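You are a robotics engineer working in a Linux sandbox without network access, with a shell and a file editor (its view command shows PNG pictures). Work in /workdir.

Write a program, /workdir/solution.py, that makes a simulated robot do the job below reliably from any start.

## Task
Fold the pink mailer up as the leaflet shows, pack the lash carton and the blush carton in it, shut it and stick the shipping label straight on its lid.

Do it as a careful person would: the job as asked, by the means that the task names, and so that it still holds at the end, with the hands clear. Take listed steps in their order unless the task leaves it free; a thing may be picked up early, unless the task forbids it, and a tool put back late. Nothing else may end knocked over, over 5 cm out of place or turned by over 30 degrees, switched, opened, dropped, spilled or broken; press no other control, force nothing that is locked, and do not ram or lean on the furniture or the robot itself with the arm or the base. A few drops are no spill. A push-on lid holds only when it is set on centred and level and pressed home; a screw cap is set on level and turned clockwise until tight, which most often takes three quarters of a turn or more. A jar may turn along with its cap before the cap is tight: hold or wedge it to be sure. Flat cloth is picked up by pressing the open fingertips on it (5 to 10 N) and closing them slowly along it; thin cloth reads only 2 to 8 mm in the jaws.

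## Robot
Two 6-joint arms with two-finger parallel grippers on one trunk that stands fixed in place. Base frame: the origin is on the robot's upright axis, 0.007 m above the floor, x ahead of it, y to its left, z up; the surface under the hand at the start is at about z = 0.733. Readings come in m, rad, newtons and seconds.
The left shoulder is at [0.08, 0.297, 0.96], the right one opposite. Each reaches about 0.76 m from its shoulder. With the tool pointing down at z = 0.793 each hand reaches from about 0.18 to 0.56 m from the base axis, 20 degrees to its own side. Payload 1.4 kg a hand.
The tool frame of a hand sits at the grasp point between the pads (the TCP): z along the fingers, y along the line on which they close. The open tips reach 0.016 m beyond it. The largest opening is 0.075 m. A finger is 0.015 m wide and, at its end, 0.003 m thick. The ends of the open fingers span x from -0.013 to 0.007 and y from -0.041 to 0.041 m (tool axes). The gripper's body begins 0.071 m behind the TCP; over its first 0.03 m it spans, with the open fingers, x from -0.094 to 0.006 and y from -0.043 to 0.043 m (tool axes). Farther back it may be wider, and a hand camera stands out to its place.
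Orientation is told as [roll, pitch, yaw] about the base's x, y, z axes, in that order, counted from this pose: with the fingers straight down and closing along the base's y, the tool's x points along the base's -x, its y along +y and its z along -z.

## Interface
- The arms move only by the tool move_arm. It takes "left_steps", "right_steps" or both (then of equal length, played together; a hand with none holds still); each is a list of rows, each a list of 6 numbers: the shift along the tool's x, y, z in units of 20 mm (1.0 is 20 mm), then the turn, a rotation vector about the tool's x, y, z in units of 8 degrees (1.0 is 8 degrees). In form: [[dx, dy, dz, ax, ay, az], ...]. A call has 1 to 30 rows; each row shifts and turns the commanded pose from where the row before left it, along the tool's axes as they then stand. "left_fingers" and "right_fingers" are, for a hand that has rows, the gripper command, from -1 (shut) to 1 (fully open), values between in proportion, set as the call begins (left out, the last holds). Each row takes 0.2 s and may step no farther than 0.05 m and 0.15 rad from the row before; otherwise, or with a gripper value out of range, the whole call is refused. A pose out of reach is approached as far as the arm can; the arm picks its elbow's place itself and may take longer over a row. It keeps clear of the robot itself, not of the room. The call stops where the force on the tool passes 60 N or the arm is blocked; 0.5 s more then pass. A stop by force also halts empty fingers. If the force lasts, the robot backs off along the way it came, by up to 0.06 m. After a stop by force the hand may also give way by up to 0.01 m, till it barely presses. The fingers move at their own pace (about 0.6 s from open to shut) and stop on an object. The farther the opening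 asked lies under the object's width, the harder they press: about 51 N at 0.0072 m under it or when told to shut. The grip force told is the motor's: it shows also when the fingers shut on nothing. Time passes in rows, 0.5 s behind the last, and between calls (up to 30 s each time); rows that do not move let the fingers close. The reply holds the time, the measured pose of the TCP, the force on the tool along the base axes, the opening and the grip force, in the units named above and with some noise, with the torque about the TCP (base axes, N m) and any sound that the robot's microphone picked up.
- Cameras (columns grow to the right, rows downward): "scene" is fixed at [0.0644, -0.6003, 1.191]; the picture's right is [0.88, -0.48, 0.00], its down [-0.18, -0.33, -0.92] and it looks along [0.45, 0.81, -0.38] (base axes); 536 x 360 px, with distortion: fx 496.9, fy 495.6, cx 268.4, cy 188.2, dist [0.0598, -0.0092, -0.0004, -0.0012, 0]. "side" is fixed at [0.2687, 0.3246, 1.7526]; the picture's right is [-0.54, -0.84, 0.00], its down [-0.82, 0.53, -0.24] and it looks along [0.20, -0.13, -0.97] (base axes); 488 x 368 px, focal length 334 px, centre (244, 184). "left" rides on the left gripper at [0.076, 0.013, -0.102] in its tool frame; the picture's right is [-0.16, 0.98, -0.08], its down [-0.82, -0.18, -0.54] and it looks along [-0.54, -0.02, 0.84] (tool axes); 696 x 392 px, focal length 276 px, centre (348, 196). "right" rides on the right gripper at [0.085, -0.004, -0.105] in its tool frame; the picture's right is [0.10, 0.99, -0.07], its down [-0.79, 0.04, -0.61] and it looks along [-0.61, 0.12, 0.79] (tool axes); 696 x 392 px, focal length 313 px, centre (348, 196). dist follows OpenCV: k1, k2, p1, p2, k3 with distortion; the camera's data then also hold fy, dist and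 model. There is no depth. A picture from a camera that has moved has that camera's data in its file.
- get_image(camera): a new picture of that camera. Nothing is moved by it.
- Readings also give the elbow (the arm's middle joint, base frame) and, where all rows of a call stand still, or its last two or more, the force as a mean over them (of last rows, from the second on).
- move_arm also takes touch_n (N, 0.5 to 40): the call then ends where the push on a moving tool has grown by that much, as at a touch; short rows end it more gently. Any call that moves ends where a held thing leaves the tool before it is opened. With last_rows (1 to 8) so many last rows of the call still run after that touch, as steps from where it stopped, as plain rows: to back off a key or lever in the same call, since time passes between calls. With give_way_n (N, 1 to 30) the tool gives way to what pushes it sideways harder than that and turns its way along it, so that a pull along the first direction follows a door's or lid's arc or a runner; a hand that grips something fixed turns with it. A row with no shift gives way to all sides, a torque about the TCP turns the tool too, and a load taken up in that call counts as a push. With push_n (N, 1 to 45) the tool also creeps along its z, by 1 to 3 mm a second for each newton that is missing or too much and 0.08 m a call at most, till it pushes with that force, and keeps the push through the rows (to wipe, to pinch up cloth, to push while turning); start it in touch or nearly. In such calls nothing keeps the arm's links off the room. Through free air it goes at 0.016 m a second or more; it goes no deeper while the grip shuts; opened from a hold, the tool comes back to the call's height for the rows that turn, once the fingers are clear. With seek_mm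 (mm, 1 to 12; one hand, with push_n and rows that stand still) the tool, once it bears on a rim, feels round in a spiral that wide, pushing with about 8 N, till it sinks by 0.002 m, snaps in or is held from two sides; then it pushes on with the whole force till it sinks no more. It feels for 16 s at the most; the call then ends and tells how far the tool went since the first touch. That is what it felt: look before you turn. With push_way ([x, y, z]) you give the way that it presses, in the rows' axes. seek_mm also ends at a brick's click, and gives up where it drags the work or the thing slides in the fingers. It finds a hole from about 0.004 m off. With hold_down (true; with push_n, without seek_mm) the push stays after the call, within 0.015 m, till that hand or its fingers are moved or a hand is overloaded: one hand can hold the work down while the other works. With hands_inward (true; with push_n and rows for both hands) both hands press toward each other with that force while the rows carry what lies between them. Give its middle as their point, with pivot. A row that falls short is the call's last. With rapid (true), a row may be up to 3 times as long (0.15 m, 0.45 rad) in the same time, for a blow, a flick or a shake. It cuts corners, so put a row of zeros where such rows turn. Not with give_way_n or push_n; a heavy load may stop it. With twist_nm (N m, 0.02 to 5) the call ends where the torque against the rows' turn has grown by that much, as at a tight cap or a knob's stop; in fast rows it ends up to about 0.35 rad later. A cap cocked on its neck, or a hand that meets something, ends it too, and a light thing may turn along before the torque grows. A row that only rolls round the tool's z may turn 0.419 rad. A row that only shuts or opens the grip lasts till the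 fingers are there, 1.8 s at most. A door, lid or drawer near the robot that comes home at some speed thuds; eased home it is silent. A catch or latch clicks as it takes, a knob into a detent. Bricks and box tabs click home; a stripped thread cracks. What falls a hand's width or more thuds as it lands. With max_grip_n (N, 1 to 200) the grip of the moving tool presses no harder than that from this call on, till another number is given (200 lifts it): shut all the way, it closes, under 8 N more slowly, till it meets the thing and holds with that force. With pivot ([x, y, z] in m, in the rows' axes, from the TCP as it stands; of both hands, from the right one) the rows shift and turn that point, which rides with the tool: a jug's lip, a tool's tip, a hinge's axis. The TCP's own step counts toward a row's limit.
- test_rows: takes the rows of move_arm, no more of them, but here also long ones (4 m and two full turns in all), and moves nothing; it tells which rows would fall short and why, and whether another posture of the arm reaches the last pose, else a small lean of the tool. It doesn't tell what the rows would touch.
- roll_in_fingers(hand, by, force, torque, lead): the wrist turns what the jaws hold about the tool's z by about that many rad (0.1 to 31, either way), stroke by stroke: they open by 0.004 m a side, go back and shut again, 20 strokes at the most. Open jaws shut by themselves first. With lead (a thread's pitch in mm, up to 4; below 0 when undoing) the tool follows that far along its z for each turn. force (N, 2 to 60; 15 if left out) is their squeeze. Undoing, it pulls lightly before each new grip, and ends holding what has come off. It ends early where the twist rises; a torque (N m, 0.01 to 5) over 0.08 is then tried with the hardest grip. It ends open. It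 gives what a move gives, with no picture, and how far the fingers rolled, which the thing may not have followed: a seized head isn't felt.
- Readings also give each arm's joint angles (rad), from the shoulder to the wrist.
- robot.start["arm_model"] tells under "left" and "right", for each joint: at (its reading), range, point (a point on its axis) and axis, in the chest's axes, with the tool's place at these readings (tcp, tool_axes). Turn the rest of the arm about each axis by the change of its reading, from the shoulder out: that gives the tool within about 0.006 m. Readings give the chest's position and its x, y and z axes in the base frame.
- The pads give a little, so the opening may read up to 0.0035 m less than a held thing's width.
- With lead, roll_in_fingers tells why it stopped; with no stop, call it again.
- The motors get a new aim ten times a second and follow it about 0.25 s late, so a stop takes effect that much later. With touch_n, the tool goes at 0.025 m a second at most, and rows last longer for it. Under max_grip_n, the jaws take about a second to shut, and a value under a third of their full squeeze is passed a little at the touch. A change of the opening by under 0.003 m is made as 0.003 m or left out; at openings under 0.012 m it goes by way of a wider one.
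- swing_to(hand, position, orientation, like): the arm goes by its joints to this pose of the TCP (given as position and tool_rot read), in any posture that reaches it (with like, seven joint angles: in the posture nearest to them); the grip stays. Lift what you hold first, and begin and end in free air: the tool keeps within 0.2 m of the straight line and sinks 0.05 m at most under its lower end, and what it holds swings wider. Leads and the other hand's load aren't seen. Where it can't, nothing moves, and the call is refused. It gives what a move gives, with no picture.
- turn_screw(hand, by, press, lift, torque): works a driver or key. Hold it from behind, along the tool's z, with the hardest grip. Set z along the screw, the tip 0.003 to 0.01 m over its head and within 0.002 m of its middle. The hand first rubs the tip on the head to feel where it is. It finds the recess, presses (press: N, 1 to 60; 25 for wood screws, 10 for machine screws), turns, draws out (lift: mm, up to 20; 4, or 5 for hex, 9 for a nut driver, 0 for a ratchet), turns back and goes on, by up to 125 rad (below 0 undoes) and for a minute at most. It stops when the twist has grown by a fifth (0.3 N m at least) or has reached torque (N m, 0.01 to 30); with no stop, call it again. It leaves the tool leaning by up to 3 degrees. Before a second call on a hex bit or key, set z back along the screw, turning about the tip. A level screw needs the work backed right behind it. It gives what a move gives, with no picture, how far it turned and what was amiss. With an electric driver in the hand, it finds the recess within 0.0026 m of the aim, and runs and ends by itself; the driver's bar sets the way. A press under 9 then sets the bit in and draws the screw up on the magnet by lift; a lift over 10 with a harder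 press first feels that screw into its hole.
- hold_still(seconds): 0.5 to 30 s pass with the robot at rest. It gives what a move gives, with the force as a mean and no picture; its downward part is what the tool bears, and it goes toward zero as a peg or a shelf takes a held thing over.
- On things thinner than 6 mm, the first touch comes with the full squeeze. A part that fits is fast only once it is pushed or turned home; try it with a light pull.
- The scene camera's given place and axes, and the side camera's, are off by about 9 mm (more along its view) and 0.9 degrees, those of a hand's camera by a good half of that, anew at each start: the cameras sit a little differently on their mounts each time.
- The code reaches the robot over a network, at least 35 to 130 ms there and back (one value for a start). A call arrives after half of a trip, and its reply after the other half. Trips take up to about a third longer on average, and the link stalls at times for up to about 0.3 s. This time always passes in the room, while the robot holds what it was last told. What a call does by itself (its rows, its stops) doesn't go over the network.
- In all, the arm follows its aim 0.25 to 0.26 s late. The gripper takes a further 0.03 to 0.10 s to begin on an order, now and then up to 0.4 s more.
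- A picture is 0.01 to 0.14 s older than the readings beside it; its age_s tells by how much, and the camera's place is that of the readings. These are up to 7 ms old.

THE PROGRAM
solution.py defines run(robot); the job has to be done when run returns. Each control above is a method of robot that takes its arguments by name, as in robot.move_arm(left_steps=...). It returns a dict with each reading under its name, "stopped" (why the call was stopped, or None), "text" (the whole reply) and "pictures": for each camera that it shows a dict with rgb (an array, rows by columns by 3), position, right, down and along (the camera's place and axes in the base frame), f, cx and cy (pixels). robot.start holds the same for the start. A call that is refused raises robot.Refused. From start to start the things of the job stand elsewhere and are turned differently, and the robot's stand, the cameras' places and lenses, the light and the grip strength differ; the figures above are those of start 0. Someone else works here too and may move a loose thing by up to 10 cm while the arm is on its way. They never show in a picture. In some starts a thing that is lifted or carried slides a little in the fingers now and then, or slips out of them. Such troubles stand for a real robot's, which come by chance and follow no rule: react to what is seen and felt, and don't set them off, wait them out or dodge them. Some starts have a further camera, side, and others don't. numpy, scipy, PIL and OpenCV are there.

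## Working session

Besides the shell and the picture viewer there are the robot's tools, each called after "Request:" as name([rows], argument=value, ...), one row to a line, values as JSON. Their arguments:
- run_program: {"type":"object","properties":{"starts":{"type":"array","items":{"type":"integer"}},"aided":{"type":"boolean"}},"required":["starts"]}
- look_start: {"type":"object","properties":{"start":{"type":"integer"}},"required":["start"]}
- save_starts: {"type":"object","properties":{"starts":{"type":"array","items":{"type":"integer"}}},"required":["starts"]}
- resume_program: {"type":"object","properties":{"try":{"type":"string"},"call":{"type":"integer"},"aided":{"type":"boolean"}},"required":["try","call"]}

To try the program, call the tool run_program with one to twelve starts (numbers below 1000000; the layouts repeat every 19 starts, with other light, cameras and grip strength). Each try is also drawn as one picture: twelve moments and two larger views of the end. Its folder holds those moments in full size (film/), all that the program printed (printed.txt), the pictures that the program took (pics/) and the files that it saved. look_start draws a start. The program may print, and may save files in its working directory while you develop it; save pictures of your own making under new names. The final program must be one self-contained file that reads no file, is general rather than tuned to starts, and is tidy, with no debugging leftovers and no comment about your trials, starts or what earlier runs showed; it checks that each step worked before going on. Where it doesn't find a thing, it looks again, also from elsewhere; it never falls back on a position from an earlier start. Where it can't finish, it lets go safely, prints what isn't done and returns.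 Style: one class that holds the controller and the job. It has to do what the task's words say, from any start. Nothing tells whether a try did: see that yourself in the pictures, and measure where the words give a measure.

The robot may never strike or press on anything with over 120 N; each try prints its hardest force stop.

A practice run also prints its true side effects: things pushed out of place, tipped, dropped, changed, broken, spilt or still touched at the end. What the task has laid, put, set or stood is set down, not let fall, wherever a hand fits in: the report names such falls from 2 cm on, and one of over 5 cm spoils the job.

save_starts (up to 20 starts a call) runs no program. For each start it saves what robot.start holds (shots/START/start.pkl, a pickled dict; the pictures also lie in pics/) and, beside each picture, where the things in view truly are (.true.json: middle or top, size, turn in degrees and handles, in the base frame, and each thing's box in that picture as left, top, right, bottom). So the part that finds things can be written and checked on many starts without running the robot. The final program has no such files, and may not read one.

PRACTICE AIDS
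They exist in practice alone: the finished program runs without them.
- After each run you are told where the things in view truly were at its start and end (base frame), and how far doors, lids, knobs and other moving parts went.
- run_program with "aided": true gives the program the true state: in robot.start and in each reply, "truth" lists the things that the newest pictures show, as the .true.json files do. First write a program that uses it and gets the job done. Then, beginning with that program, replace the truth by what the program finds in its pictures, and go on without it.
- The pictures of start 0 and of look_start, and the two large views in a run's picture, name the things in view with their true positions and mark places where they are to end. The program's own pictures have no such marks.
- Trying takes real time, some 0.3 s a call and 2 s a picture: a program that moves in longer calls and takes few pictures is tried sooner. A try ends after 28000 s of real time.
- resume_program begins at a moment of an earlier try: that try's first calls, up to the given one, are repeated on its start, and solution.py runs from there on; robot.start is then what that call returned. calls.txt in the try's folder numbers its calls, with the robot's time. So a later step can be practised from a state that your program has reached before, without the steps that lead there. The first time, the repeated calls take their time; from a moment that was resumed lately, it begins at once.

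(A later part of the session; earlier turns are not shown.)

Request:
run_program(starts=[1072,350,1069,1032], aided=true)

```text
start 1072: the program ran to its end; ended at 919 s after 689 calls; force stops 0; side effects: none; picture: runs/147_start1072/film.png
truly, at the start (base frame, m): pink mailer middle [0.439, 0.029, 0.739], turned -67.0 degrees; lash carton middle [0.352, 0.321, 0.745], turned -5.0 degrees; pink mailer inside top [0.443, 0.03, 0.74], turned -67.0 degrees; blush carton middle [0.463, 0.28, 0.747], turned 39.0 degrees; shipping label middle [0.562, -0.421, 0.812], turned -58.0 degrees; pink mailer right front ear middle [0.407, -0.115, 0.739], turned to -0.0 degrees (shut 90.0, open 0.0); pink mailer front wall middle [0.359, -0.006, 0.739], turned to 0.0 degrees (shut 90.0, open 0.0); pink mailer right outer wall middle [0.49, -0.091, 0.739], turned to -0.0 degrees (shut 90.0, open 0.0); pink mailer left inner wall middle [0.361, 0.212, 0.739], turned to 0.0 degrees (shut 90.0, open 0.0); pink mailer left front ear middle [0.312, 0.105, 0.739], turned to -0.0 degrees (shut 90.0, open 0.0); pink mailer right wall top middle [0.504, -0.123, 0.739], turned to 0.0 degrees (shut 90.0, open 0.0); pink mailer left wall top middle [0.374, 0.181, 0.739], turned to 0.0 degrees (shut 90.0, open 0.0); pink mailer left outer wall middle [0.388, 0.148, 0.739], turned to -0.0 degrees (shut 90.0, open 0.0); pink mailer right inner wall middle [0.517, -0.154, 0.739], turned to 0.0 degrees (shut 90.0, open 0.0); pink mailer left back ear middle [0.472, 0.173, 0.739], turned to 0.0 degrees (shut 90.0, open 0.0); pink mailer right back ear middle [0.566, -0.047, 0.739], turned to 0.0 degrees (shut 90.0, open 0.0)
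truly, at the end (base frame, m): shipping label middle [0.431, 0.017, 0.801], turned -93.0 degrees; pink mailer left wall top middle [0.438, 0.112, 0.802], turned to 84.5 degrees (shut 90.0, open 0.0); pink mailer right wall top middle [0.429, -0.078, 0.802], turned to 86.9 degrees (shut 90.0, open 0.0); pink mailer left outer wall middle [0.438, 0.116, 0.77], turned to 89.6 degrees (shut 90.0, open 0.0); pink mailer right outer wall middle [0.428, -0.081, 0.77], turned to 89.6 degrees (shut 90.0, open 0.0); pink mailer left inner wall middle [0.437, 0.108, 0.771], turned to 94.8 degrees (shut 90.0, open 0.0); pink mailer right lid wing middle [0.43, -0.07, 0.776], turned to 89.1 degrees (shut 90.0, open 0.0); pink mailer right inner wall middle [0.429, -0.074, 0.771], turned to 92.4 degrees (shut 90.0, open 0.0); pink mailer lid middle [0.434, 0.017, 0.799], turned to 91.5 degrees (shut 90.0, open 0.0); pink mailer front wall middle [0.376, 0.02, 0.77], turned to 89.4 degrees (shut 90.0, open 0.0); pink mailer tuck flap middle [0.379, 0.02, 0.769], turned to 88.1 degrees (shut 90.0, open 0.0); pink mailer back wall middle [0.489, 0.015, 0.77], turned to 91.0 degrees (shut 90.0, open 0.0); label feeder middle [0.596, -0.399, 0.775], turned -58.0 degrees
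truly, parts that move: pink mailer right front ear turns from 90 (shut) to 0 (open) degrees: -0 at the start, -2 to 164.3 on the way, 89.5 at the end; pink mailer front wall turns from 90 (shut) to 0 (open) degrees: 0 at the start, 0 to 123.9 on the way, 89.4 at the end; pink mailer right outer wall turns from 90 (shut) to 0 (open) degrees: -0 at the start, -1.2 to 90.4 on the way, 89.6 at the end; pink mailer left inner wall turns from 90 (shut) to 0 (open) degrees: 0 at the start, 0 to 110.9 on the way, 94.8 at the end; pink mailer left front ear turns from 90 (shut) to 0 (open) degrees: -0 at the start, -0 to 158 on the way, 89.5 at the end; pink mailer right wall top turns from 90 (shut) to 0 (open) degrees: 0 at the start, 0 to 96.5 on the way, 86.9 at the end; pink mailer left wall top turns from 90 (shut) to 0 (open) degrees: 0 at the start, 0 to 98.1 on the way, 84.5 at the end; pink mailer left outer wall turns from 90 (shut) to 0 (open) degrees: -0 at the start, -11.2 to 90.4 on the way, 89.6 at the end

start 350: the program ran to its end; ended at 848 s after 639 calls; force stops 0; side effects: none; picture: runs/147_start350/film.png
truly, at the start (base frame, m): pink mailer middle [0.439, 0.029, 0.739], turned -67.0 degrees; lash carton middle [0.352, 0.321, 0.745], turned -5.0 degrees; pink mailer inside top [0.443, 0.03, 0.74], turned -67.0 degrees; blush carton middle [0.463, 0.28, 0.747], turned 39.0 degrees; shipping label middle [0.562, -0.421, 0.812], turned -58.0 degrees; pink mailer front wall middle [0.359, -0.006, 0.739], turned to 0.0 degrees (shut 90.0, open 0.0); pink mailer right front ear middle [0.407, -0.115, 0.739], turned to -0.0 degrees (shut 90.0, open 0.0); pink mailer left inner wall middle [0.361, 0.212, 0.739], turned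 to 0.0 degrees (shut 90.0, open 0.0); pink mailer left wall top middle [0.374, 0.181, 0.739], turned to 0.0 degrees (shut 90.0, open 0.0); pink mailer left outer wall middle [0.388, 0.148, 0.739], turned to -0.0 degrees (shut 90.0, open 0.0); pink mailer right outer wall middle [0.49, -0.091, 0.739], turned to -0.0 degrees (shut 90.0, open 0.0); pink mailer left front ear middle [0.312, 0.105, 0.739], turned to -0.0 degrees (shut 90.0, open 0.0); pink mailer right wall top middle [0.504, -0.123, 0.739], turned to 0.0 degrees (shut 90.0, open 0.0); pink mailer left back ear middle [0.472, 0.173, 0.739], turned to 0.0 degrees (shut 90.0, open 0.0); pink mailer right inner wall middle [0.517, -0.154, 0.739], turned to 0.0 degrees (shut 90.0, open 0.0); pink mailer back wall middle [0.52, 0.064, 0.739], turned to -0.0 degrees (shut 90.0, open 0.0)
truly, at the end (base frame, m): shipping label middle [0.442, 0.022, 0.801], turned -91.0 degrees; pink mailer left wall top middle [0.444, 0.119, 0.802], turned to 86.7 degrees (shut 90.0, open 0.0); pink mailer right wall top middle [0.44, -0.072, 0.802], turned to 86.7 degrees (shut 90.0, open 0.0); pink mailer left outer wall middle [0.444, 0.122, 0.77], turned to 89.6 degrees (shut 90.0, open 0.0); pink mailer left inner wall middle [0.444, 0.115, 0.771], turned to 92.7 degrees (shut 90.0, open 0.0); pink mailer right outer wall middle [0.44, -0.075, 0.77], turned to 89.6 degrees (shut 90.0, open 0.0); pink mailer right lid wing middle [0.442, -0.064, 0.776], turned to 89.1 degrees (shut 90.0, open 0.0); pink mailer right inner wall middle [0.441, -0.068, 0.771], turned to 92.6 degrees (shut 90.0, open 0.0); pink mailer lid middle [0.443, 0.024, 0.799], turned to 91.5 degrees (shut 90.0, open 0.0); pink mailer tuck flap middle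 [0.388, 0.024, 0.769], turned to 88.1 degrees (shut 90.0, open 0.0); pink mailer front wall middle [0.385, 0.024, 0.77], turned to 89.4 degrees (shut 90.0, open 0.0); pink mailer back wall middle [0.498, 0.023, 0.77], turned to 90.9 degrees (shut 90.0, open 0.0); label feeder middle [0.596, -0.399, 0.775], turned -58.0 degrees
truly, parts that move: pink mailer front wall turns from 90 (shut) to 0 (open) degrees: 0 at the start, 0 to 125.4 on the way, 89.4 at the end; pink mailer right front ear turns from 90 (shut) to 0 (open) degrees: -0 at the start, -0.1 to 167.4 on the way, 89.5 at the end; pink mailer left inner wall turns from 90 (shut) to 0 (open) degrees: 0 at the start, 0 to 107.1 on the way, 92.7 at the end; pink mailer left wall top turns from 90 (shut) to 0 (open) degrees: 0 at the start, 0 to 99 on the way, 86.7 at the end; pink mailer left outer wall turns from 90 (shut) to 0 (open) degrees: -0 at the start, -6.1 to 90.4 on the way, 89.6 at the end; pink mailer right outer wall turns from 90 (shut) to 0 (open) degrees: -0 at the start, -1.7 to 90.4 on the way, 89.6 at the end; pink mailer left front ear turns from 90 (shut) to 0 (open) degrees: -0 at the start, -0 to 160.5 on the way, 89.5 at the end; pink mailer right wall top turns from 90 (shut) to 0 (open) degrees: 0 at the start, 0 to 98.2 on the way, 86.7 at the end

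start 1069: the program ran to its end; ended at 870 s after 622 calls; force stops 0; side effects: none; picture: runs/147_start1069/film.png
truly, at the start (base frame, m): pink mailer middle [0.424, 0.062, 0.737], turned 134.0 degrees; lash carton middle [0.475, 0.383, 0.744], turned 7.0 degrees; pink mailer inside top [0.421, 0.06, 0.738], turned 134.0 degrees; blush carton middle [0.636, 0.342, 0.745], turned -109.0 degrees; shipping label middle [0.467, -0.302, 0.81], turned -67.0 degrees; pink mailer lid middle [0.299, -0.06, 0.737], turned to -0.0 degrees (shut 90.0, open 0.0); pink mailer back wall middle [0.361, 0.001, 0.737], turned to -0.0 degrees (shut 90.0, open 0.0); pink mailer left lid wing middle [0.376, -0.139, 0.737], turned to 0.0 degrees (shut 90.0, open 0.0); pink mailer tuck flap middle [0.24, -0.118, 0.737], turned to -0.0 degrees (shut 90.0, open 0.0); pink mailer left back ear middle [0.446, -0.084, 0.737], turned to 0.0 degrees (shut 90.0, open 0.0); pink mailer right lid wing middle [0.222, 0.019, 0.737], turned to 0.0 degrees (shut 90.0, open 0.0); pink mailer right back ear middle [0.278, 0.087, 0.737], turned to 0.0 degrees (shut 90.0, open 0.0); pink mailer left outer wall middle [0.515, -0.03, 0.737], turned to -0.0 degrees (shut 90.0, open 0.0); pink mailer left wall top middle [0.539, -0.055, 0.737], turned to 0.0 degrees (shut 90.0, open 0.0); pink mailer right outer wall middle [0.333, 0.155, 0.737], turned to -0.0 degrees (shut 90.0, open 0.0); pink mailer left inner wall middle [0.563, -0.08, 0.737], turned to 0.0 degrees (shut 90.0, open 0.0)
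truly, at the end (base frame, m): shipping label middle [0.444, 0.015, 0.799], turned -93.0 degrees; pink mailer left wall top middle [0.447, 0.113, 0.8], turned to 86.4 degrees (shut 90.0, open 0.0); pink mailer right wall top middle [0.437, -0.077, 0.8], turned to 88.3 degrees (shut 90.0, open 0.0); pink mailer left inner wall middle [0.447, 0.109, 0.769], turned to 92.9 degrees (shut 90.0, open 0.0); pink mailer right outer wall middle [0.437, -0.081, 0.769], turned to 89.6 degrees (shut 90.0, open 0.0); pink mailer right lid wing middle [0.439, -0.07, 0.774], turned to 89.1 degrees (shut 90.0, open 0.0); pink mailer right inner wall middle [0.437, -0.074, 0.769], turned to 91.1 degrees (shut 90.0, open 0.0); label feeder middle [0.504, -0.286, 0.773], turned -67.0 degrees; pink mailer lid middle [0.443, 0.018, 0.797], turned to 91.3 degrees (shut 90.0, open 0.0); pink mailer front wall middle [0.385, 0.021, 0.768], turned to 89.3 degrees (shut 90.0, open 0.0); pink mailer tuck flap middle [0.388, 0.02, 0.767], turned to 88.3 degrees (shut 90.0, open 0.0); pink mailer back wall middle [0.498, 0.015, 0.768], turned to 91.1 degrees (shut 90.0, open 0.0); mailer leaflet middle [0.796, 0.034, 0.868], turned -91.0 degrees
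truly, parts that move: pink mailer lid turns from 90 (shut) to 0 (open) degrees: -0 at the start, -69.6 to 91.5 on the way, 91.3 at the end; pink mailer back wall turns from 90 (shut) to 0 (open) degrees: -0 at the start, -0 to 161.8 on the way, 91.1 at the end; pink mailer left lid wing turns from 90 (shut) to 0 (open) degrees: 0 at the start, -0.1 to 165.2 on the way, 89.8 at the end; pink mailer tuck flap turns from 90 (shut) to 0 (open) degrees: -0 at the start, -0 to 121.8 on the way, 88.3 at the end; pink mailer left back ear turns from 90 (shut) to 0 (open) degrees: 0 at the start, -76.7 to 172 on the way, 89.5 at the end; pink mailer right lid wing turns from 90 (shut) to 0 (open) degrees: 0 at the start, -0.1 to 160 on the way, 89.1 at the end; pink mailer right back ear turns from 90 (shut) to 0 (open) degrees: 0 at the start, -43.5 to 165.3 on the way, 89.5 at the end; pink mailer left outer wall turns from 90 (shut) to 0 (open) degrees: -0 at the start, -12.7 to 90.4 on the way, 89.6 at the end

start 1032: the program ran to its end; ended at 868 s after 636 calls; force stops 0; side effects: none; picture: runs/147_start1032/film.png
truly, at the start (base frame, m): pink mailer middle [0.543, -0.074, 0.745], turned 85.0 degrees; lash carton middle [0.442, 0.169, 0.751], turned 150.0 degrees; pink mailer inside top [0.539, -0.074, 0.746], turned 85.0 degrees; blush carton middle [0.713, 0.104, 0.752], turned -174.0 degrees; shipping label middle [0.279, -0.461, 0.818], turned -108.0 degrees; pink mailer left lid wing middle [0.359, -0.17, 0.745], turned to 0.0 degrees (shut 90.0, open 0.0); pink mailer tuck flap middle [0.286, -0.053, 0.745], turned to -0.0 degrees (shut 90.0, open 0.0); pink mailer lid middle [0.369, -0.06, 0.745], turned to -0.0 degrees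 (shut 90.0, open 0.0); pink mailer left back ear middle [0.446, -0.187, 0.745], turned to 0.0 degrees (shut 90.0, open 0.0); pink mailer back wall middle [0.455, -0.067, 0.745], turned to -0.0 degrees (shut 90.0, open 0.0); pink mailer right lid wing middle [0.378, 0.05, 0.745], turned to 0.0 degrees (shut 90.0, open 0.0); pink mailer left outer wall middle [0.532, -0.204, 0.745], turned to -0.0 degrees (shut 90.0, open 0.0); pink mailer right back ear middle [0.467, 0.052, 0.745], turned to 0.0 degrees (shut 90.0, open 0.0); pink mailer left wall top middle [0.529, -0.239, 0.745], turned to 0.0 degrees (shut 90.0, open 0.0); pink mailer left inner wall middle [0.526, -0.273, 0.745], turned to 0.0 degrees (shut 90.0, open 0.0); label feeder middle [0.317, -0.473, 0.781], turned -108.0 degrees
truly, at the end (base frame, m): shipping label middle [0.438, 0.026, 0.807], turned -70.0 degrees; pink mailer right wall top middle [0.474, -0.068, 0.808], turned to 86.9 degrees (shut 90.0, open 0.0); pink mailer left wall top middle [0.412, 0.113, 0.808], turned to 86.1 degrees (shut 90.0, open 0.0); pink mailer left outer wall middle [0.411, 0.116, 0.776], turned to 89.6 degrees (shut 90.0, open 0.0); pink mailer right outer wall middle [0.475, -0.071, 0.776], turned to 89.6 degrees (shut 90.0, open 0.0); pink mailer right lid wing middle [0.472, -0.059, 0.782], turned to 91.5 degrees (shut 90.0, open 0.0); pink mailer right inner wall middle [0.473, -0.064, 0.777], turned to 92.5 degrees (shut 90.0, open 0.0); pink mailer left inner wall middle [0.414, 0.109, 0.777], turned to 93.2 degrees (shut 90.0, open 0.0); pink mailer lid middle [0.444, 0.023, 0.805], turned to 91.3 degrees (shut 90.0, open 0.0); pink mailer front wall middle [0.389, 0.004, 0.776], turned to 89.3 degrees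 (shut 90.0, open 0.0); pink mailer tuck flap middle [0.392, 0.005, 0.775], turned to 88.3 degrees (shut 90.0, open 0.0); pink mailer back wall middle [0.496, 0.041, 0.776], turned to 91.1 degrees (shut 90.0, open 0.0); label feeder middle [0.317, -0.474, 0.781], turned -107.0 degrees; mailer leaflet middle [0.826, -0.167, 0.876], turned -104.0 degrees
truly, parts that move: pink mailer left lid wing turns from 90 (shut) to 0 (open) degrees: 0 at the start, 0 to 168.9 on the way, 90.1 at the end; pink mailer tuck flap turns from 90 (shut) to 0 (open) degrees: -0 at the start, -0 to 120.1 on the way, 88.3 at the end; pink mailer lid turns from 90 (shut) to 0 (open) degrees: -0 at the start, -68.2 to 91.5 on the way, 91.3 at the end; pink mailer left back ear turns from 90 (shut) to 0 (open) degrees: 0 at the start, -78.8 to 172 on the way, 89.5 at the end; pink mailer back wall turns from 90 (shut) to 0 (open) degrees: -0 at the start, -0 to 162.5 on the way, 91.1 at the end; pink mailer right lid wing turns from 90 (shut) to 0 (open) degrees: 0 at the start, 0 to 164.8 on the way, 91.5 at the end; pink mailer left outer wall turns from 90 (shut) to 0 (open) degrees: -0 at the start, -12.1 to 90.4 on the way, 89.6 at the end; pink mailer right back ear turns from 90 (shut) to 0 (open) degrees: 0 at the start, -45.1 to 168.7 on the way, 89.5 at the end
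```

```bash
cd /workdir && ./build.sh && for d in runs/147_*; do echo $d; grep -A1 -E '^slip' $d/out.txt | cut -c1-140; grep -B1 -E '^on lid' $d/out.txt | tail -2 | cut -c1-140; grep -c Trouble $d/out.txt; done
```

```text
runs/147_start1032
slip [-1.3 -3.1] 0.5527860939443614
    lash [30. -7. 10.] 159 0    blush [-43.  20.  11.] 160 0    shipping [ 2. 17. 85.] 1 28
    lash [30. -7. 10.] 159 0    blush [-43.  20.  11.] 160 0    shipping [-0. 12. 63.] 1 2
on lid (array([ 0.2, -6.2]), np.float64(0.2516802229395926))
0
runs/147_start1069
slip [-0.6 -5.2] -2.365786886116126
    lash [28.  6. 11.] 0 0    blush [-50.   4.  12.] -89 0    shipping [ 1.  5. 84.] 2 26
    lash [28.  7. 11.] 0 0    blush [-50.   3.  12.] -89 0    shipping [ 2.  1. 63.] 0 2
on lid (array([ 5. , -1.9]), np.float64(-1.1191400983967341))
0
runs/147_start1072
slip [-2.  -2.9] 0.6590136614393834
    lash [28.  4. 10.] 1 0    blush [-47.   4.  12.] -88 0    shipping [ 2.  1. 83.] 0 27
    lash [28.  4. 10.] 1 0    blush [-47.   4.  12.] -88 0    shipping [ 0. -3. 63.] 0 2
on lid (array([ 4.8, -2.5]), np.float64(-1.3350282061647016))
0
runs/147_start350
slip [-3.3 -5.1] 1.0000836548818788
    lash [29.  6. 10.] 1 0    blush [-42.   3.  12.] -89 0    shipping [ 2.  2. 83.] 0 26
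    lash [29.  7. 10.] 1 0    blush [-42.   3.  12.] -89 0    shipping [ 1.  0. 63.] 0 2
on lid (array([ 5.6, -0.5]), np.float64(-1.4171993745461715))
0
```

```bash
cd /workdir && ./build.sh && cp solution.py final_148.py && diff final_146.py solution.py; awk 'length>120' solution.py | wc -l; grep -cE "status\(|snap\(|dprint|truth|pickle|cartons\(self\)\s*$" solution.py
```

```text
2024c2024,2025
<         lid = lid @ (slip if abs(yaw_of(slip)) > 4 * DEG else pose(slip[:3, 3]))
---
>         # A small turn may be the camera's own error, so only a share of it is made good.
>         lid = lid @ level_pose(*slip[:3, 3], yaw_of(slip) * min(1, abs(yaw_of(slip)) / (6 * DEG)))
0
0
```

Request:
run_program(starts=[1080,1081,1082,1083,1084,1085,1086,1087,1088,1089,1090,1091])

```text
start 1080: the program ran to its end; ended at 785 s after 563 calls; force stops 0; side effects: none; picture: runs/148_start1080/film.png
truly, at the start (base frame, m): pink mailer middle [0.403, 0.027, 0.748], turned -72.0 degrees; lash carton middle [0.348, 0.333, 0.755], turned 87.0 degrees; pink mailer inside top [0.407, 0.028, 0.749], turned -72.0 degrees; blush carton middle [0.651, 0.378, 0.755], turned -75.0 degrees; shipping label middle [0.575, -0.238, 0.821], turned -74.0 degrees; pink mailer left inner wall middle [0.34, 0.216, 0.748], turned to 0.0 degrees (shut 90.0, open 0.0); pink mailer left wall top middle [0.351, 0.183, 0.748], turned to 0.0 degrees (shut 90.0, open 0.0); pink mailer right front ear middle [0.359, -0.114, 0.748], turned to -0.0 degrees (shut 90.0, open 0.0); pink mailer left outer wall middle [0.362, 0.15, 0.748], turned to -0.0 degrees (shut 90.0, open 0.0); pink mailer front wall middle [0.32, -0.001, 0.748], turned to 0.0 degrees (shut 90.0, open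 0.0); pink mailer left front ear middle [0.283, 0.113, 0.748], turned to -0.0 degrees (shut 90.0, open 0.0); pink mailer left back ear middle [0.447, 0.168, 0.748], turned to 0.0 degrees (shut 90.0, open 0.0); pink mailer right outer wall middle [0.444, -0.097, 0.748], turned to -0.0 degrees (shut 90.0, open 0.0); pink mailer right wall top middle [0.455, -0.13, 0.748], turned to 0.0 degrees (shut 90.0, open 0.0); pink mailer right inner wall middle [0.466, -0.162, 0.748], turned to 0.0 degrees (shut 90.0, open 0.0); pink mailer left lid wing middle [0.534, 0.187, 0.748], turned to 0.0 degrees (shut 90.0, open 0.0)
truly, at the end (base frame, m): shipping label middle [0.432, 0.03, 0.81], turned -90.0 degrees; pink mailer left wall top middle [0.431, 0.126, 0.811], turned to 86.8 degrees (shut 90.0, open 0.0); pink mailer right wall top middle [0.431, -0.065, 0.811], turned to 86.6 degrees (shut 90.0, open 0.0); pink mailer left outer wall middle [0.431, 0.129, 0.78], turned to 89.6 degrees (shut 90.0, open 0.0); pink mailer left inner wall middle [0.431, 0.122, 0.78], turned to 92.5 degrees (shut 90.0, open 0.0); pink mailer right outer wall middle [0.431, -0.068, 0.78], turned to 89.6 degrees (shut 90.0, open 0.0); pink mailer right lid wing middle [0.432, -0.057, 0.785], turned to 89.1 degrees (shut 90.0, open 0.0); pink mailer right inner wall middle [0.431, -0.061, 0.78], turned to 92.7 degrees (shut 90.0, open 0.0); pink mailer lid middle [0.431, 0.031, 0.808], turned to 91.5 degrees (shut 90.0, open 0.0); pink mailer tuck flap middle [0.377, 0.03, 0.778], turned to 88.1 degrees (shut 90.0, open 0.0); pink mailer front wall middle [0.374, 0.03, 0.779], turned to 89.3 degrees (shut 90.0, open 0.0); label feeder middle [0.614, -0.227, 0.784], turned -74.0 degrees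; pink mailer back wall middle [0.487, 0.031, 0.779], turned to 90.9 degrees (shut 90.0, open 0.0); mailer leaflet middle [0.804, 0.042, 0.879], turned -90.0 degrees
truly, parts that move: pink mailer left inner wall turns from 90 (shut) to 0 (open) degrees: 0 at the start, -0.1 to 106.6 on the way, 92.5 at the end; pink mailer left wall top turns from 90 (shut) to 0 (open) degrees: 0 at the start, -0.1 to 98 on the way, 86.8 at the end; pink mailer right front ear turns from 90 (shut) to 0 (open) degrees: -0 at the start, -1.5 to 168.1 on the way, 89.5 at the end; pink mailer left outer wall turns from 90 (shut) to 0 (open) degrees: -0 at the start, -6.7 to 90.4 on the way, 89.6 at the end; pink mailer front wall turns from 90 (shut) to 0 (open) degrees: 0 at the start, 0 to 123.5 on the way, 89.3 at the end; pink mailer left front ear turns from 90 (shut) to 0 (open) degrees: -0 at the start, -0 to 156.8 on the way, 89.5 at the end; pink mailer left back ear turns from 90 (shut) to 0 (open) degrees: 0 at the start, -78.8 to 172 on the way, 89.5 at the end; pink mailer right outer wall turns from 90 (shut) to 0 (open) degrees: -0 at the start, -1 to 90.4 on the way, 89.6 at the end
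The mailer is folded, packed, shut and labelled.

start 1081: the program ran to its end; ended at 806 s after 550 calls; force stops 0; side effects: none; picture: runs/148_start1081/film.png
truly, at the start (base frame, m): pink mailer middle [0.446, 0.031, 0.745], turned -128.0 degrees; lash carton middle [0.711, 0.212, 0.752], turned 154.0 degrees; pink mailer inside top [0.449, 0.029, 0.746], turned -128.0 degrees; blush carton middle [0.557, 0.375, 0.752], turned -151.0 degrees; shipping label middle [0.576, -0.304, 0.818], turned -112.0 degrees; pink mailer left front ear middle [0.451, 0.179, 0.745], turned to -0.0 degrees (shut 90.0, open 0.0); pink mailer right inner wall middle [0.323, -0.126, 0.745], turned to 0.0 degrees (shut 90.0, open 0.0); pink mailer right wall top middle [0.344, -0.099, 0.745], turned to 0.0 degrees (shut 90.0, open 0.0); pink mailer front wall middle [0.377, 0.085, 0.745], turned to 0.0 degrees (shut 90.0, open 0.0); pink mailer right outer wall middle [0.366, -0.071, 0.745], turned to -0.0 degrees (shut 90.0, open 0.0); pink mailer right front ear middle [0.304, -0.01, 0.745], turned to -0.0 degrees (shut 90.0, open 0.0); pink mailer right back ear middle [0.44, -0.117, 0.745], turned to 0.0 degrees (shut 90.0, open 0.0); pink mailer left outer wall middle [0.526, 0.134, 0.745], turned to -0.0 degrees (shut 90.0, open 0.0); pink mailer left wall top middle [0.547, 0.161, 0.745], turned to 0.0 degrees (shut 90.0, open 0.0); pink mailer left inner wall middle [0.568, 0.188, 0.745], turned to 0.0 degrees (shut 90.0, open 0.0); pink mailer right lid wing middle [0.516, -0.163, 0.745], turned to 0.0 degrees (shut 90.0, open 0.0)
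truly, at the end (base frame, m): shipping label middle [0.448, 0.027, 0.807], turned -90.0 degrees; pink mailer left wall top middle [0.451, 0.122, 0.808], turned to 87.1 degrees (shut 90.0, open 0.0); pink mailer right wall top middle [0.449, -0.069, 0.808], turned to 85.3 degrees (shut 90.0, open 0.0); pink mailer left outer wall middle [0.451, 0.125, 0.776], turned to 89.6 degrees (shut 90.0, open 0.0); pink mailer right outer wall middle [0.449, -0.072, 0.776], turned to 89.6 degrees (shut 90.0, open 0.0); pink mailer left inner wall middle [0.451, 0.118, 0.777], turned to 92.2 degrees (shut 90.0, open 0.0); pink mailer right lid wing middle [0.451, -0.061, 0.782], turned to 89.1 degrees (shut 90.0, open 0.0); pink mailer right inner wall middle [0.449, -0.065, 0.777], turned to 94.0 degrees (shut 90.0, open 0.0); pink mailer lid middle [0.451, 0.026, 0.805], turned to 91.4 degrees (shut 90.0, open 0.0); pink mailer tuck flap middle [0.396, 0.027, 0.775], turned to 88.2 degrees (shut 90.0, open 0.0); pink mailer front wall middle [0.393, 0.027, 0.776], turned to 89.3 degrees (shut 90.0, open 0.0); pink mailer back wall middle [0.506, 0.026, 0.776], turned to 91.0 degrees (shut 90.0, open 0.0); label feeder middle [0.613, -0.319, 0.781], turned -112.0 degrees; mailer leaflet middle [0.86, -0.035, 0.876], turned -106.0 degrees
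truly, parts that move: pink mailer left front ear turns from 90 (shut) to 0 (open) degrees: -0 at the start, -0 to 159.9 on the way, 89.5 at the end; pink mailer right inner wall turns from 90 (shut) to 0 (open) degrees: 0 at the start, -0.2 to 109.6 on the way, 94 at the end; pink mailer right wall top turns from 90 (shut) to 0 (open) degrees: 0 at the start, 0 to 97.8 on the way, 85.3 at the end; pink mailer front wall turns from 90 (shut) to 0 (open) degrees: 0 at the start, 0 to 120.9 on the way, 89.3 at the end; pink mailer right outer wall turns from 90 (shut) to 0 (open) degrees: -0 at the start, -2 to 90.5 on the way, 89.6 at the end; pink mailer right front ear turns from 90 (shut) to 0 (open) degrees: -0 at the start, -1.3 to 171.7 on the way, 89.5 at the end; pink mailer right back ear turns from 90 (shut) to 0 (open) degrees: 0 at the start, -43.7 to 165.5 on the way, 89.5 at the end; pink mailer left outer wall turns from 90 (shut) to 0 (open) degrees: -0 at the start, -7.2 to 90.4 on the way, 89.6 at the end
The mailer is folded, packed, shut and labelled.

start 1082: the program ran to its end; ended at 880 s after 644 calls; force stops 0; side effects: none; picture: runs/148_start1082/film.png
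truly, at the start (base frame, m): pink mailer middle [0.401, -0.124, 0.732], turned -99.0 degrees; lash carton middle [0.479, 0.153, 0.739], turned 37.0 degrees; pink mailer inside top [0.405, -0.125, 0.733], turned -99.0 degrees; blush carton middle [0.557, 0.27, 0.74], turned -18.0 degrees; shipping label middle [0.446, -0.536, 0.805], turned -91.0 degrees; pink mailer left front ear middle [0.334, 0.008, 0.732], turned to -0.0 degrees (shut 90.0, open 0.0); pink mailer left inner wall middle [0.432, 0.073, 0.732], turned to 0.0 degrees (shut 90.0, open 0.0); pink mailer left wall top middle [0.427, 0.039, 0.732], turned to 0.0 degrees (shut 90.0, open 0.0); pink mailer left outer wall middle [0.421, 0.004, 0.732], turned to -0.0 degrees (shut 90.0, open 0.0); pink mailer right front ear middle [0.296, -0.229, 0.732], turned to -0.0 degrees (shut 90.0, open 0.0); pink mailer right outer wall middle [0.38, -0.252, 0.732], turned to -0.0 degrees (shut 90.0, open 0.0); pink mailer right wall top middle [0.375, -0.287, 0.732], turned to 0.0 degrees (shut 90.0, open 0.0); pink mailer right inner wall middle [0.369, -0.321, 0.732], turned to 0.0 degrees (shut 90.0, open 0.0); pink mailer front wall middle [0.314, -0.11, 0.732], turned to 0.0 degrees (shut 90.0, open 0.0); pink mailer right back ear middle [0.467, -0.256, 0.732], turned to 0.0 degrees (shut 90.0, open 0.0); pink mailer left back ear middle [0.505, -0.019, 0.732], turned to 0.0 degrees (shut 90.0, open 0.0)
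truly, at the end (base frame, m): shipping label middle [0.425, 0.021, 0.794], turned -89.0 degrees; pink mailer left wall top middle [0.425, 0.118, 0.795], turned to 86.2 degrees (shut 90.0, open 0.0); pink mailer right wall top middle [0.424, -0.072, 0.795], turned to 86.8 degrees (shut 90.0, open 0.0); pink mailer left outer wall middle [0.425, 0.122, 0.763], turned to 89.6 degrees (shut 90.0, open 0.0); pink mailer right outer wall middle [0.424, -0.075, 0.763], turned to 89.6 degrees (shut 90.0, open 0.0); pink mailer left inner wall middle [0.425, 0.115, 0.764], turned to 93.1 degrees (shut 90.0, open 0.0); pink mailer right lid wing middle [0.426, -0.064, 0.769], turned to 90.1 degrees (shut 90.0, open 0.0); pink mailer right inner wall middle [0.424, -0.068, 0.764], turned to 92.6 degrees (shut 90.0, open 0.0); pink mailer lid middle [0.425, 0.023, 0.792], turned to 91.4 degrees (shut 90.0, open 0.0); pink mailer front wall middle [0.368, 0.023, 0.763], turned to 89.4 degrees (shut 90.0, open 0.0); pink mailer tuck flap middle [0.371, 0.023, 0.762], turned to 88.2 degrees (shut 90.0, open 0.0); pink mailer back wall middle [0.481, 0.023, 0.763], turned to 91.0 degrees (shut 90.0, open 0.0); label feeder middle [0.487, -0.538, 0.768], turned -91.0 degrees; mailer leaflet middle [0.834, -0.198, 0.863], turned -103.0 degrees
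truly, parts that move: pink mailer left front ear turns from 90 (shut) to 0 (open) degrees: -0 at the start, -0 to 159.2 on the way, 89.5 at the end; pink mailer left inner wall turns from 90 (shut) to 0 (open) degrees: 0 at the start, 0 to 107.3 on the way, 93.1 at the end; pink mailer left wall top turns from 90 (shut) to 0 (open) degrees: 0 at the start, 0 to 98.1 on the way, 86.2 at the end; pink mailer left outer wall turns from 90 (shut) to 0 (open) degrees: -0 at the start, -7.4 to 90.4 on the way, 89.6 at the end; pink mailer right front ear turns from 90 (shut) to 0 (open) degrees: -0 at the start, -2.1 to 170.7 on the way, 89.5 at the end; pink mailer right outer wall turns from 90 (shut) to 0 (open) degrees: -0 at the start, -2.1 to 90.4 on the way, 89.6 at the end; pink mailer right wall top turns from 90 (shut) to 0 (open) degrees: 0 at the start, 0 to 98.2 on the way, 86.8 at the end; pink mailer right inner wall turns from 90 (shut) to 0 (open) degrees: 0 at the start, 0 to 106.9 on the way, 92.6 at the end
The mailer is folded, packed, shut and labelled.

start 1083: the program ran to its end; ended at 770 s after 556 calls; force stops 0; side effects: none; picture: runs/148_start1083/film.png
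truly, at the start (base frame, m): pink mailer middle [0.448, 0.125, 0.734], turned -116.0 degrees; lash carton middle [0.499, 0.513, 0.742], turned -24.0 degrees; pink mailer inside top [0.452, 0.124, 0.736], turned -116.0 degrees; blush carton middle [0.406, 0.391, 0.741], turned -83.0 degrees; shipping label middle [0.472, -0.224, 0.808], turned -63.0 degrees; pink mailer right inner wall middle [0.36, -0.053, 0.734], turned to 0.0 degrees (shut 90.0, open 0.0); pink mailer right front ear middle [0.317, 0.057, 0.734], turned to -0.0 degrees (shut 90.0, open 0.0); pink mailer right wall top middle [0.375, -0.022, 0.734], turned to 0.0 degrees (shut 90.0, open 0.0); pink mailer right outer wall middle [0.39, 0.009, 0.734], turned to -0.0 degrees (shut 90.0, open 0.0); pink mailer right back ear middle [0.472, -0.021, 0.734], turned to 0.0 degrees (shut 90.0, open 0.0); pink mailer front wall middle [0.37, 0.164, 0.734], turned to 0.0 degrees (shut 90.0, open 0.0); label feeder middle [0.508, -0.206, 0.77], turned -63.0 degrees; pink mailer back wall middle [0.527, 0.086, 0.734], turned to -0.0 degrees (shut 90.0, open 0.0); pink mailer right lid wing middle [0.556, -0.051, 0.734], turned to 0.0 degrees (shut 90.0, open 0.0); pink mailer lid middle [0.604, 0.048, 0.734], turned to -0.0 degrees (shut 90.0, open 0.0); pink mailer left front ear middle [0.424, 0.271, 0.734], turned to -0.0 degrees (shut 90.0, open 0.0)
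truly, at the end (base frame, m): shipping label middle [0.442, 0.085, 0.797], turned -89.0 degrees; pink mailer left wall top middle [0.443, 0.181, 0.798], turned to 86.9 degrees (shut 90.0, open 0.0); pink mailer right wall top middle [0.442, -0.009, 0.798], turned to 87.4 degrees (shut 90.0, open 0.0); pink mailer left outer wall middle [0.443, 0.185, 0.766], turned to 89.6 degrees (shut 90.0, open 0.0); pink mailer right outer wall middle [0.442, -0.012, 0.766], turned to 89.6 degrees (shut 90.0, open 0.0); pink mailer left inner wall middle [0.443, 0.178, 0.767], turned to 92.5 degrees (shut 90.0, open 0.0); pink mailer right lid wing middle [0.443, -0.001, 0.772], turned to 89.1 degrees (shut 90.0, open 0.0); pink mailer right inner wall middle [0.442, -0.005, 0.767], turned to 91.9 degrees (shut 90.0, open 0.0); label feeder middle [0.508, -0.206, 0.77], turned -63.0 degrees; pink mailer lid middle [0.443, 0.086, 0.795], turned to 91.4 degrees (shut 90.0, open 0.0); pink mailer tuck flap middle [0.389, 0.086, 0.765], turned to 88.2 degrees (shut 90.0, open 0.0); pink mailer front wall middle [0.385, 0.086, 0.766], turned to 89.3 degrees (shut 90.0, open 0.0); pink mailer back wall middle [0.498, 0.086, 0.766], turned to 91.0 degrees (shut 90.0, open 0.0); mailer leaflet middle [0.833, 0.034, 0.866], turned -94.0 degrees
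truly, parts that move: pink mailer right inner wall turns from 90 (shut) to 0 (open) degrees: 0 at the start, 0 to 109 on the way, 91.9 at the end; pink mailer right front ear turns from 90 (shut) to 0 (open) degrees: -0 at the start, -1.5 to 167 on the way, 89.5 at the end; pink mailer right wall top turns from 90 (shut) to 0 (open) degrees: 0 at the start, 0 to 97.8 on the way, 87.4 at the end; pink mailer right outer wall turns from 90 (shut) to 0 (open) degrees: -0 at the start, -0.9 to 90.4 on the way, 89.6 at the end; pink mailer right back ear turns from 90 (shut) to 0 (open) degrees: 0 at the start, -45.2 to 168.7 on the way, 89.5 at the end; pink mailer front wall turns from 90 (shut) to 0 (open) degrees: 0 at the start, 0 to 118 on the way, 89.3 at the end; pink mailer back wall turns from 90 (shut) to 0 (open) degrees: -0 at the start, -0 to 162.7 on the way, 91 at the end; pink mailer right lid wing turns from 90 (shut) to 0 (open) degrees: 0 at the start, 0 to 155.9 on the way, 89.1 at the end
The mailer is folded, packed, shut and labelled.

start 1084: the program ran to its end; ended at 932 s after 637 calls; force stops 0; side effects: none; picture: runs/148_start1084/film.png
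truly, at the start (base frame, m): pink mailer middle [0.48, -0.071, 0.751], turned 98.0 degrees; lash carton middle [0.362, 0.16, 0.759], turned -79.0 degrees; pink mailer inside top [0.476, -0.072, 0.753], turned 98.0 degrees; blush carton middle [0.524, 0.339, 0.758], turned 86.0 degrees; shipping label middle [0.455, -0.429, 0.825], turned -96.0 degrees; pink mailer lid middle [0.307, -0.094, 0.751], turned to -0.0 degrees (shut 90.0, open 0.0); pink mailer left lid wing middle [0.321, -0.204, 0.751], turned to 0.0 degrees (shut 90.0, open 0.0); pink mailer tuck flap middle [0.225, -0.105, 0.751], turned to -0.0 degrees (shut 90.0, open 0.0); pink mailer back wall middle [0.393, -0.083, 0.751], turned to -0.0 degrees (shut 90.0, open 0.0); pink mailer left back ear middle [0.41, -0.202, 0.751], turned to 0.0 degrees (shut 90.0, open 0.0); pink mailer right lid wing middle [0.292, 0.015, 0.751], turned to 0.0 degrees (shut 90.0, open 0.0); pink mailer right back ear middle [0.378, 0.036, 0.751], turned to 0.0 degrees (shut 90.0, open 0.0); pink mailer right inner wall middle [0.453, 0.126, 0.751], turned to 0.0 degrees (shut 90.0, open 0.0); pink mailer right wall top middle [0.458, 0.092, 0.751], turned to 0.0 degrees (shut 90.0, open 0.0); pink mailer right outer wall middle [0.463, 0.058, 0.751], turned to -0.0 degrees (shut 90.0, open 0.0); pink mailer left outer wall middle [0.497, -0.2, 0.751], turned to -0.0 degrees (shut 90.0, open 0.0)
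truly, at the end (base frame, m): shipping label middle [0.429, 0.022, 0.814], turned -91.0 degrees; pink mailer left wall top middle [0.432, 0.118, 0.814], turned to 85.9 degrees (shut 90.0, open 0.0); pink mailer right wall top middle [0.427, -0.072, 0.814], turned to 87.1 degrees (shut 90.0, open 0.0); pink mailer right outer wall middle [0.427, -0.076, 0.783], turned to 89.6 degrees (shut 90.0, open 0.0); pink mailer left outer wall middle [0.432, 0.121, 0.783], turned to 89.6 degrees (shut 90.0, open 0.0); pink mailer right lid wing middle [0.428, -0.064, 0.789], turned to 90.4 degrees (shut 90.0, open 0.0); pink mailer right inner wall middle [0.427, -0.069, 0.783], turned to 92.2 degrees (shut 90.0, open 0.0); pink mailer left inner wall middle [0.432, 0.114, 0.784], turned to 93.5 degrees (shut 90.0, open 0.0); pink mailer lid middle [0.43, 0.023, 0.812], turned to 91.3 degrees (shut 90.0, open 0.0); pink mailer front wall middle [0.373, 0.025, 0.782], turned to 89.2 degrees (shut 90.0, open 0.0); pink mailer tuck flap middle [0.376, 0.024, 0.781], turned to 88.2 degrees (shut 90.0, open 0.0); pink mailer back wall middle [0.485, 0.021, 0.783], turned to 91.1 degrees (shut 90.0, open 0.0); label feeder middle [0.496, -0.433, 0.787], turned -96.0 degrees
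truly, parts that move: pink mailer lid turns from 90 (shut) to 0 (open) degrees: -0 at the start, -69.4 to 91.5 on the way, 91.3 at the end; pink mailer left lid wing turns from 90 (shut) to 0 (open) degrees: 0 at the start, 0 to 166.4 on the way, 89.1 at the end; pink mailer tuck flap turns from 90 (shut) to 0 (open) degrees: -0 at the start, -0 to 121.6 on the way, 88.2 at the end; pink mailer back wall turns from 90 (shut) to 0 (open) degrees: -0 at the start, -0 to 162.4 on the way, 91.1 at the end; pink mailer left back ear turns from 90 (shut) to 0 (open) degrees: 0 at the start, -78.5 to 170.7 on the way, 89.5 at the end; pink mailer right lid wing turns from 90 (shut) to 0 (open) degrees: 0 at the start, 0 to 166.4 on the way, 90.4 at the end; pink mailer right back ear turns from 90 (shut) to 0 (open) degrees: 0 at the start, -44.4 to 170.1 on the way, 89.5 at the end; pink mailer right inner wall turns from 90 (shut) to 0 (open) degrees: 0 at the start, 0 to 108.6 on the way, 92.2 at the end
The mailer is folded, packed, shut and labelled.

start 1085: the program ran to its end; ended at 872 s after 597 calls; force stops 0; side effects: none; picture: runs/148_start1085/film.png
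truly, at the start (base frame, m): pink mailer middle [0.403, 0.031, 0.736], turned -145.0 degrees; lash carton middle [0.534, 0.415, 0.743], turned 149.0 degrees; pink mailer inside top [0.405, 0.028, 0.737], turned -145.0 degrees; blush carton middle [0.425, 0.345, 0.744], turned 123.0 degrees; shipping label middle [0.435, -0.27, 0.81], turned -135.0 degrees; pink mailer right wall top middle [0.268, -0.064, 0.736], turned to 0.0 degrees (shut 90.0, open 0.0); pink mailer front wall middle [0.352, 0.103, 0.736], turned to 0.0 degrees (shut 90.0, open 0.0); pink mailer right inner wall middle [0.24, -0.084, 0.736], turned to 0.0 degrees (shut 90.0, open 0.0); pink mailer right outer wall middle [0.296, -0.044, 0.736], turned to -0.0 degrees (shut 90.0, open 0.0); pink mailer left front ear middle [0.451, 0.171, 0.736], turned to -0.0 degrees (shut 90.0, open 0.0); pink mailer right front ear middle [0.255, 0.033, 0.736], turned to -0.0 degrees (shut 90.0, open 0.0); pink mailer right back ear middle [0.355, -0.109, 0.736], turned to 0.0 degrees (shut 90.0, open 0.0); pink mailer left outer wall middle [0.509, 0.106, 0.736], turned to -0.0 degrees (shut 90.0, open 0.0); pink mailer right lid wing middle [0.413, -0.176, 0.736], turned to 0.0 degrees (shut 90.0, open 0.0); pink mailer left wall top middle [0.538, 0.126, 0.736], turned to 0.0 degrees (shut 90.0, open 0.0); pink mailer back wall middle [0.454, -0.041, 0.736], turned to -0.0 degrees (shut 90.0, open 0.0)
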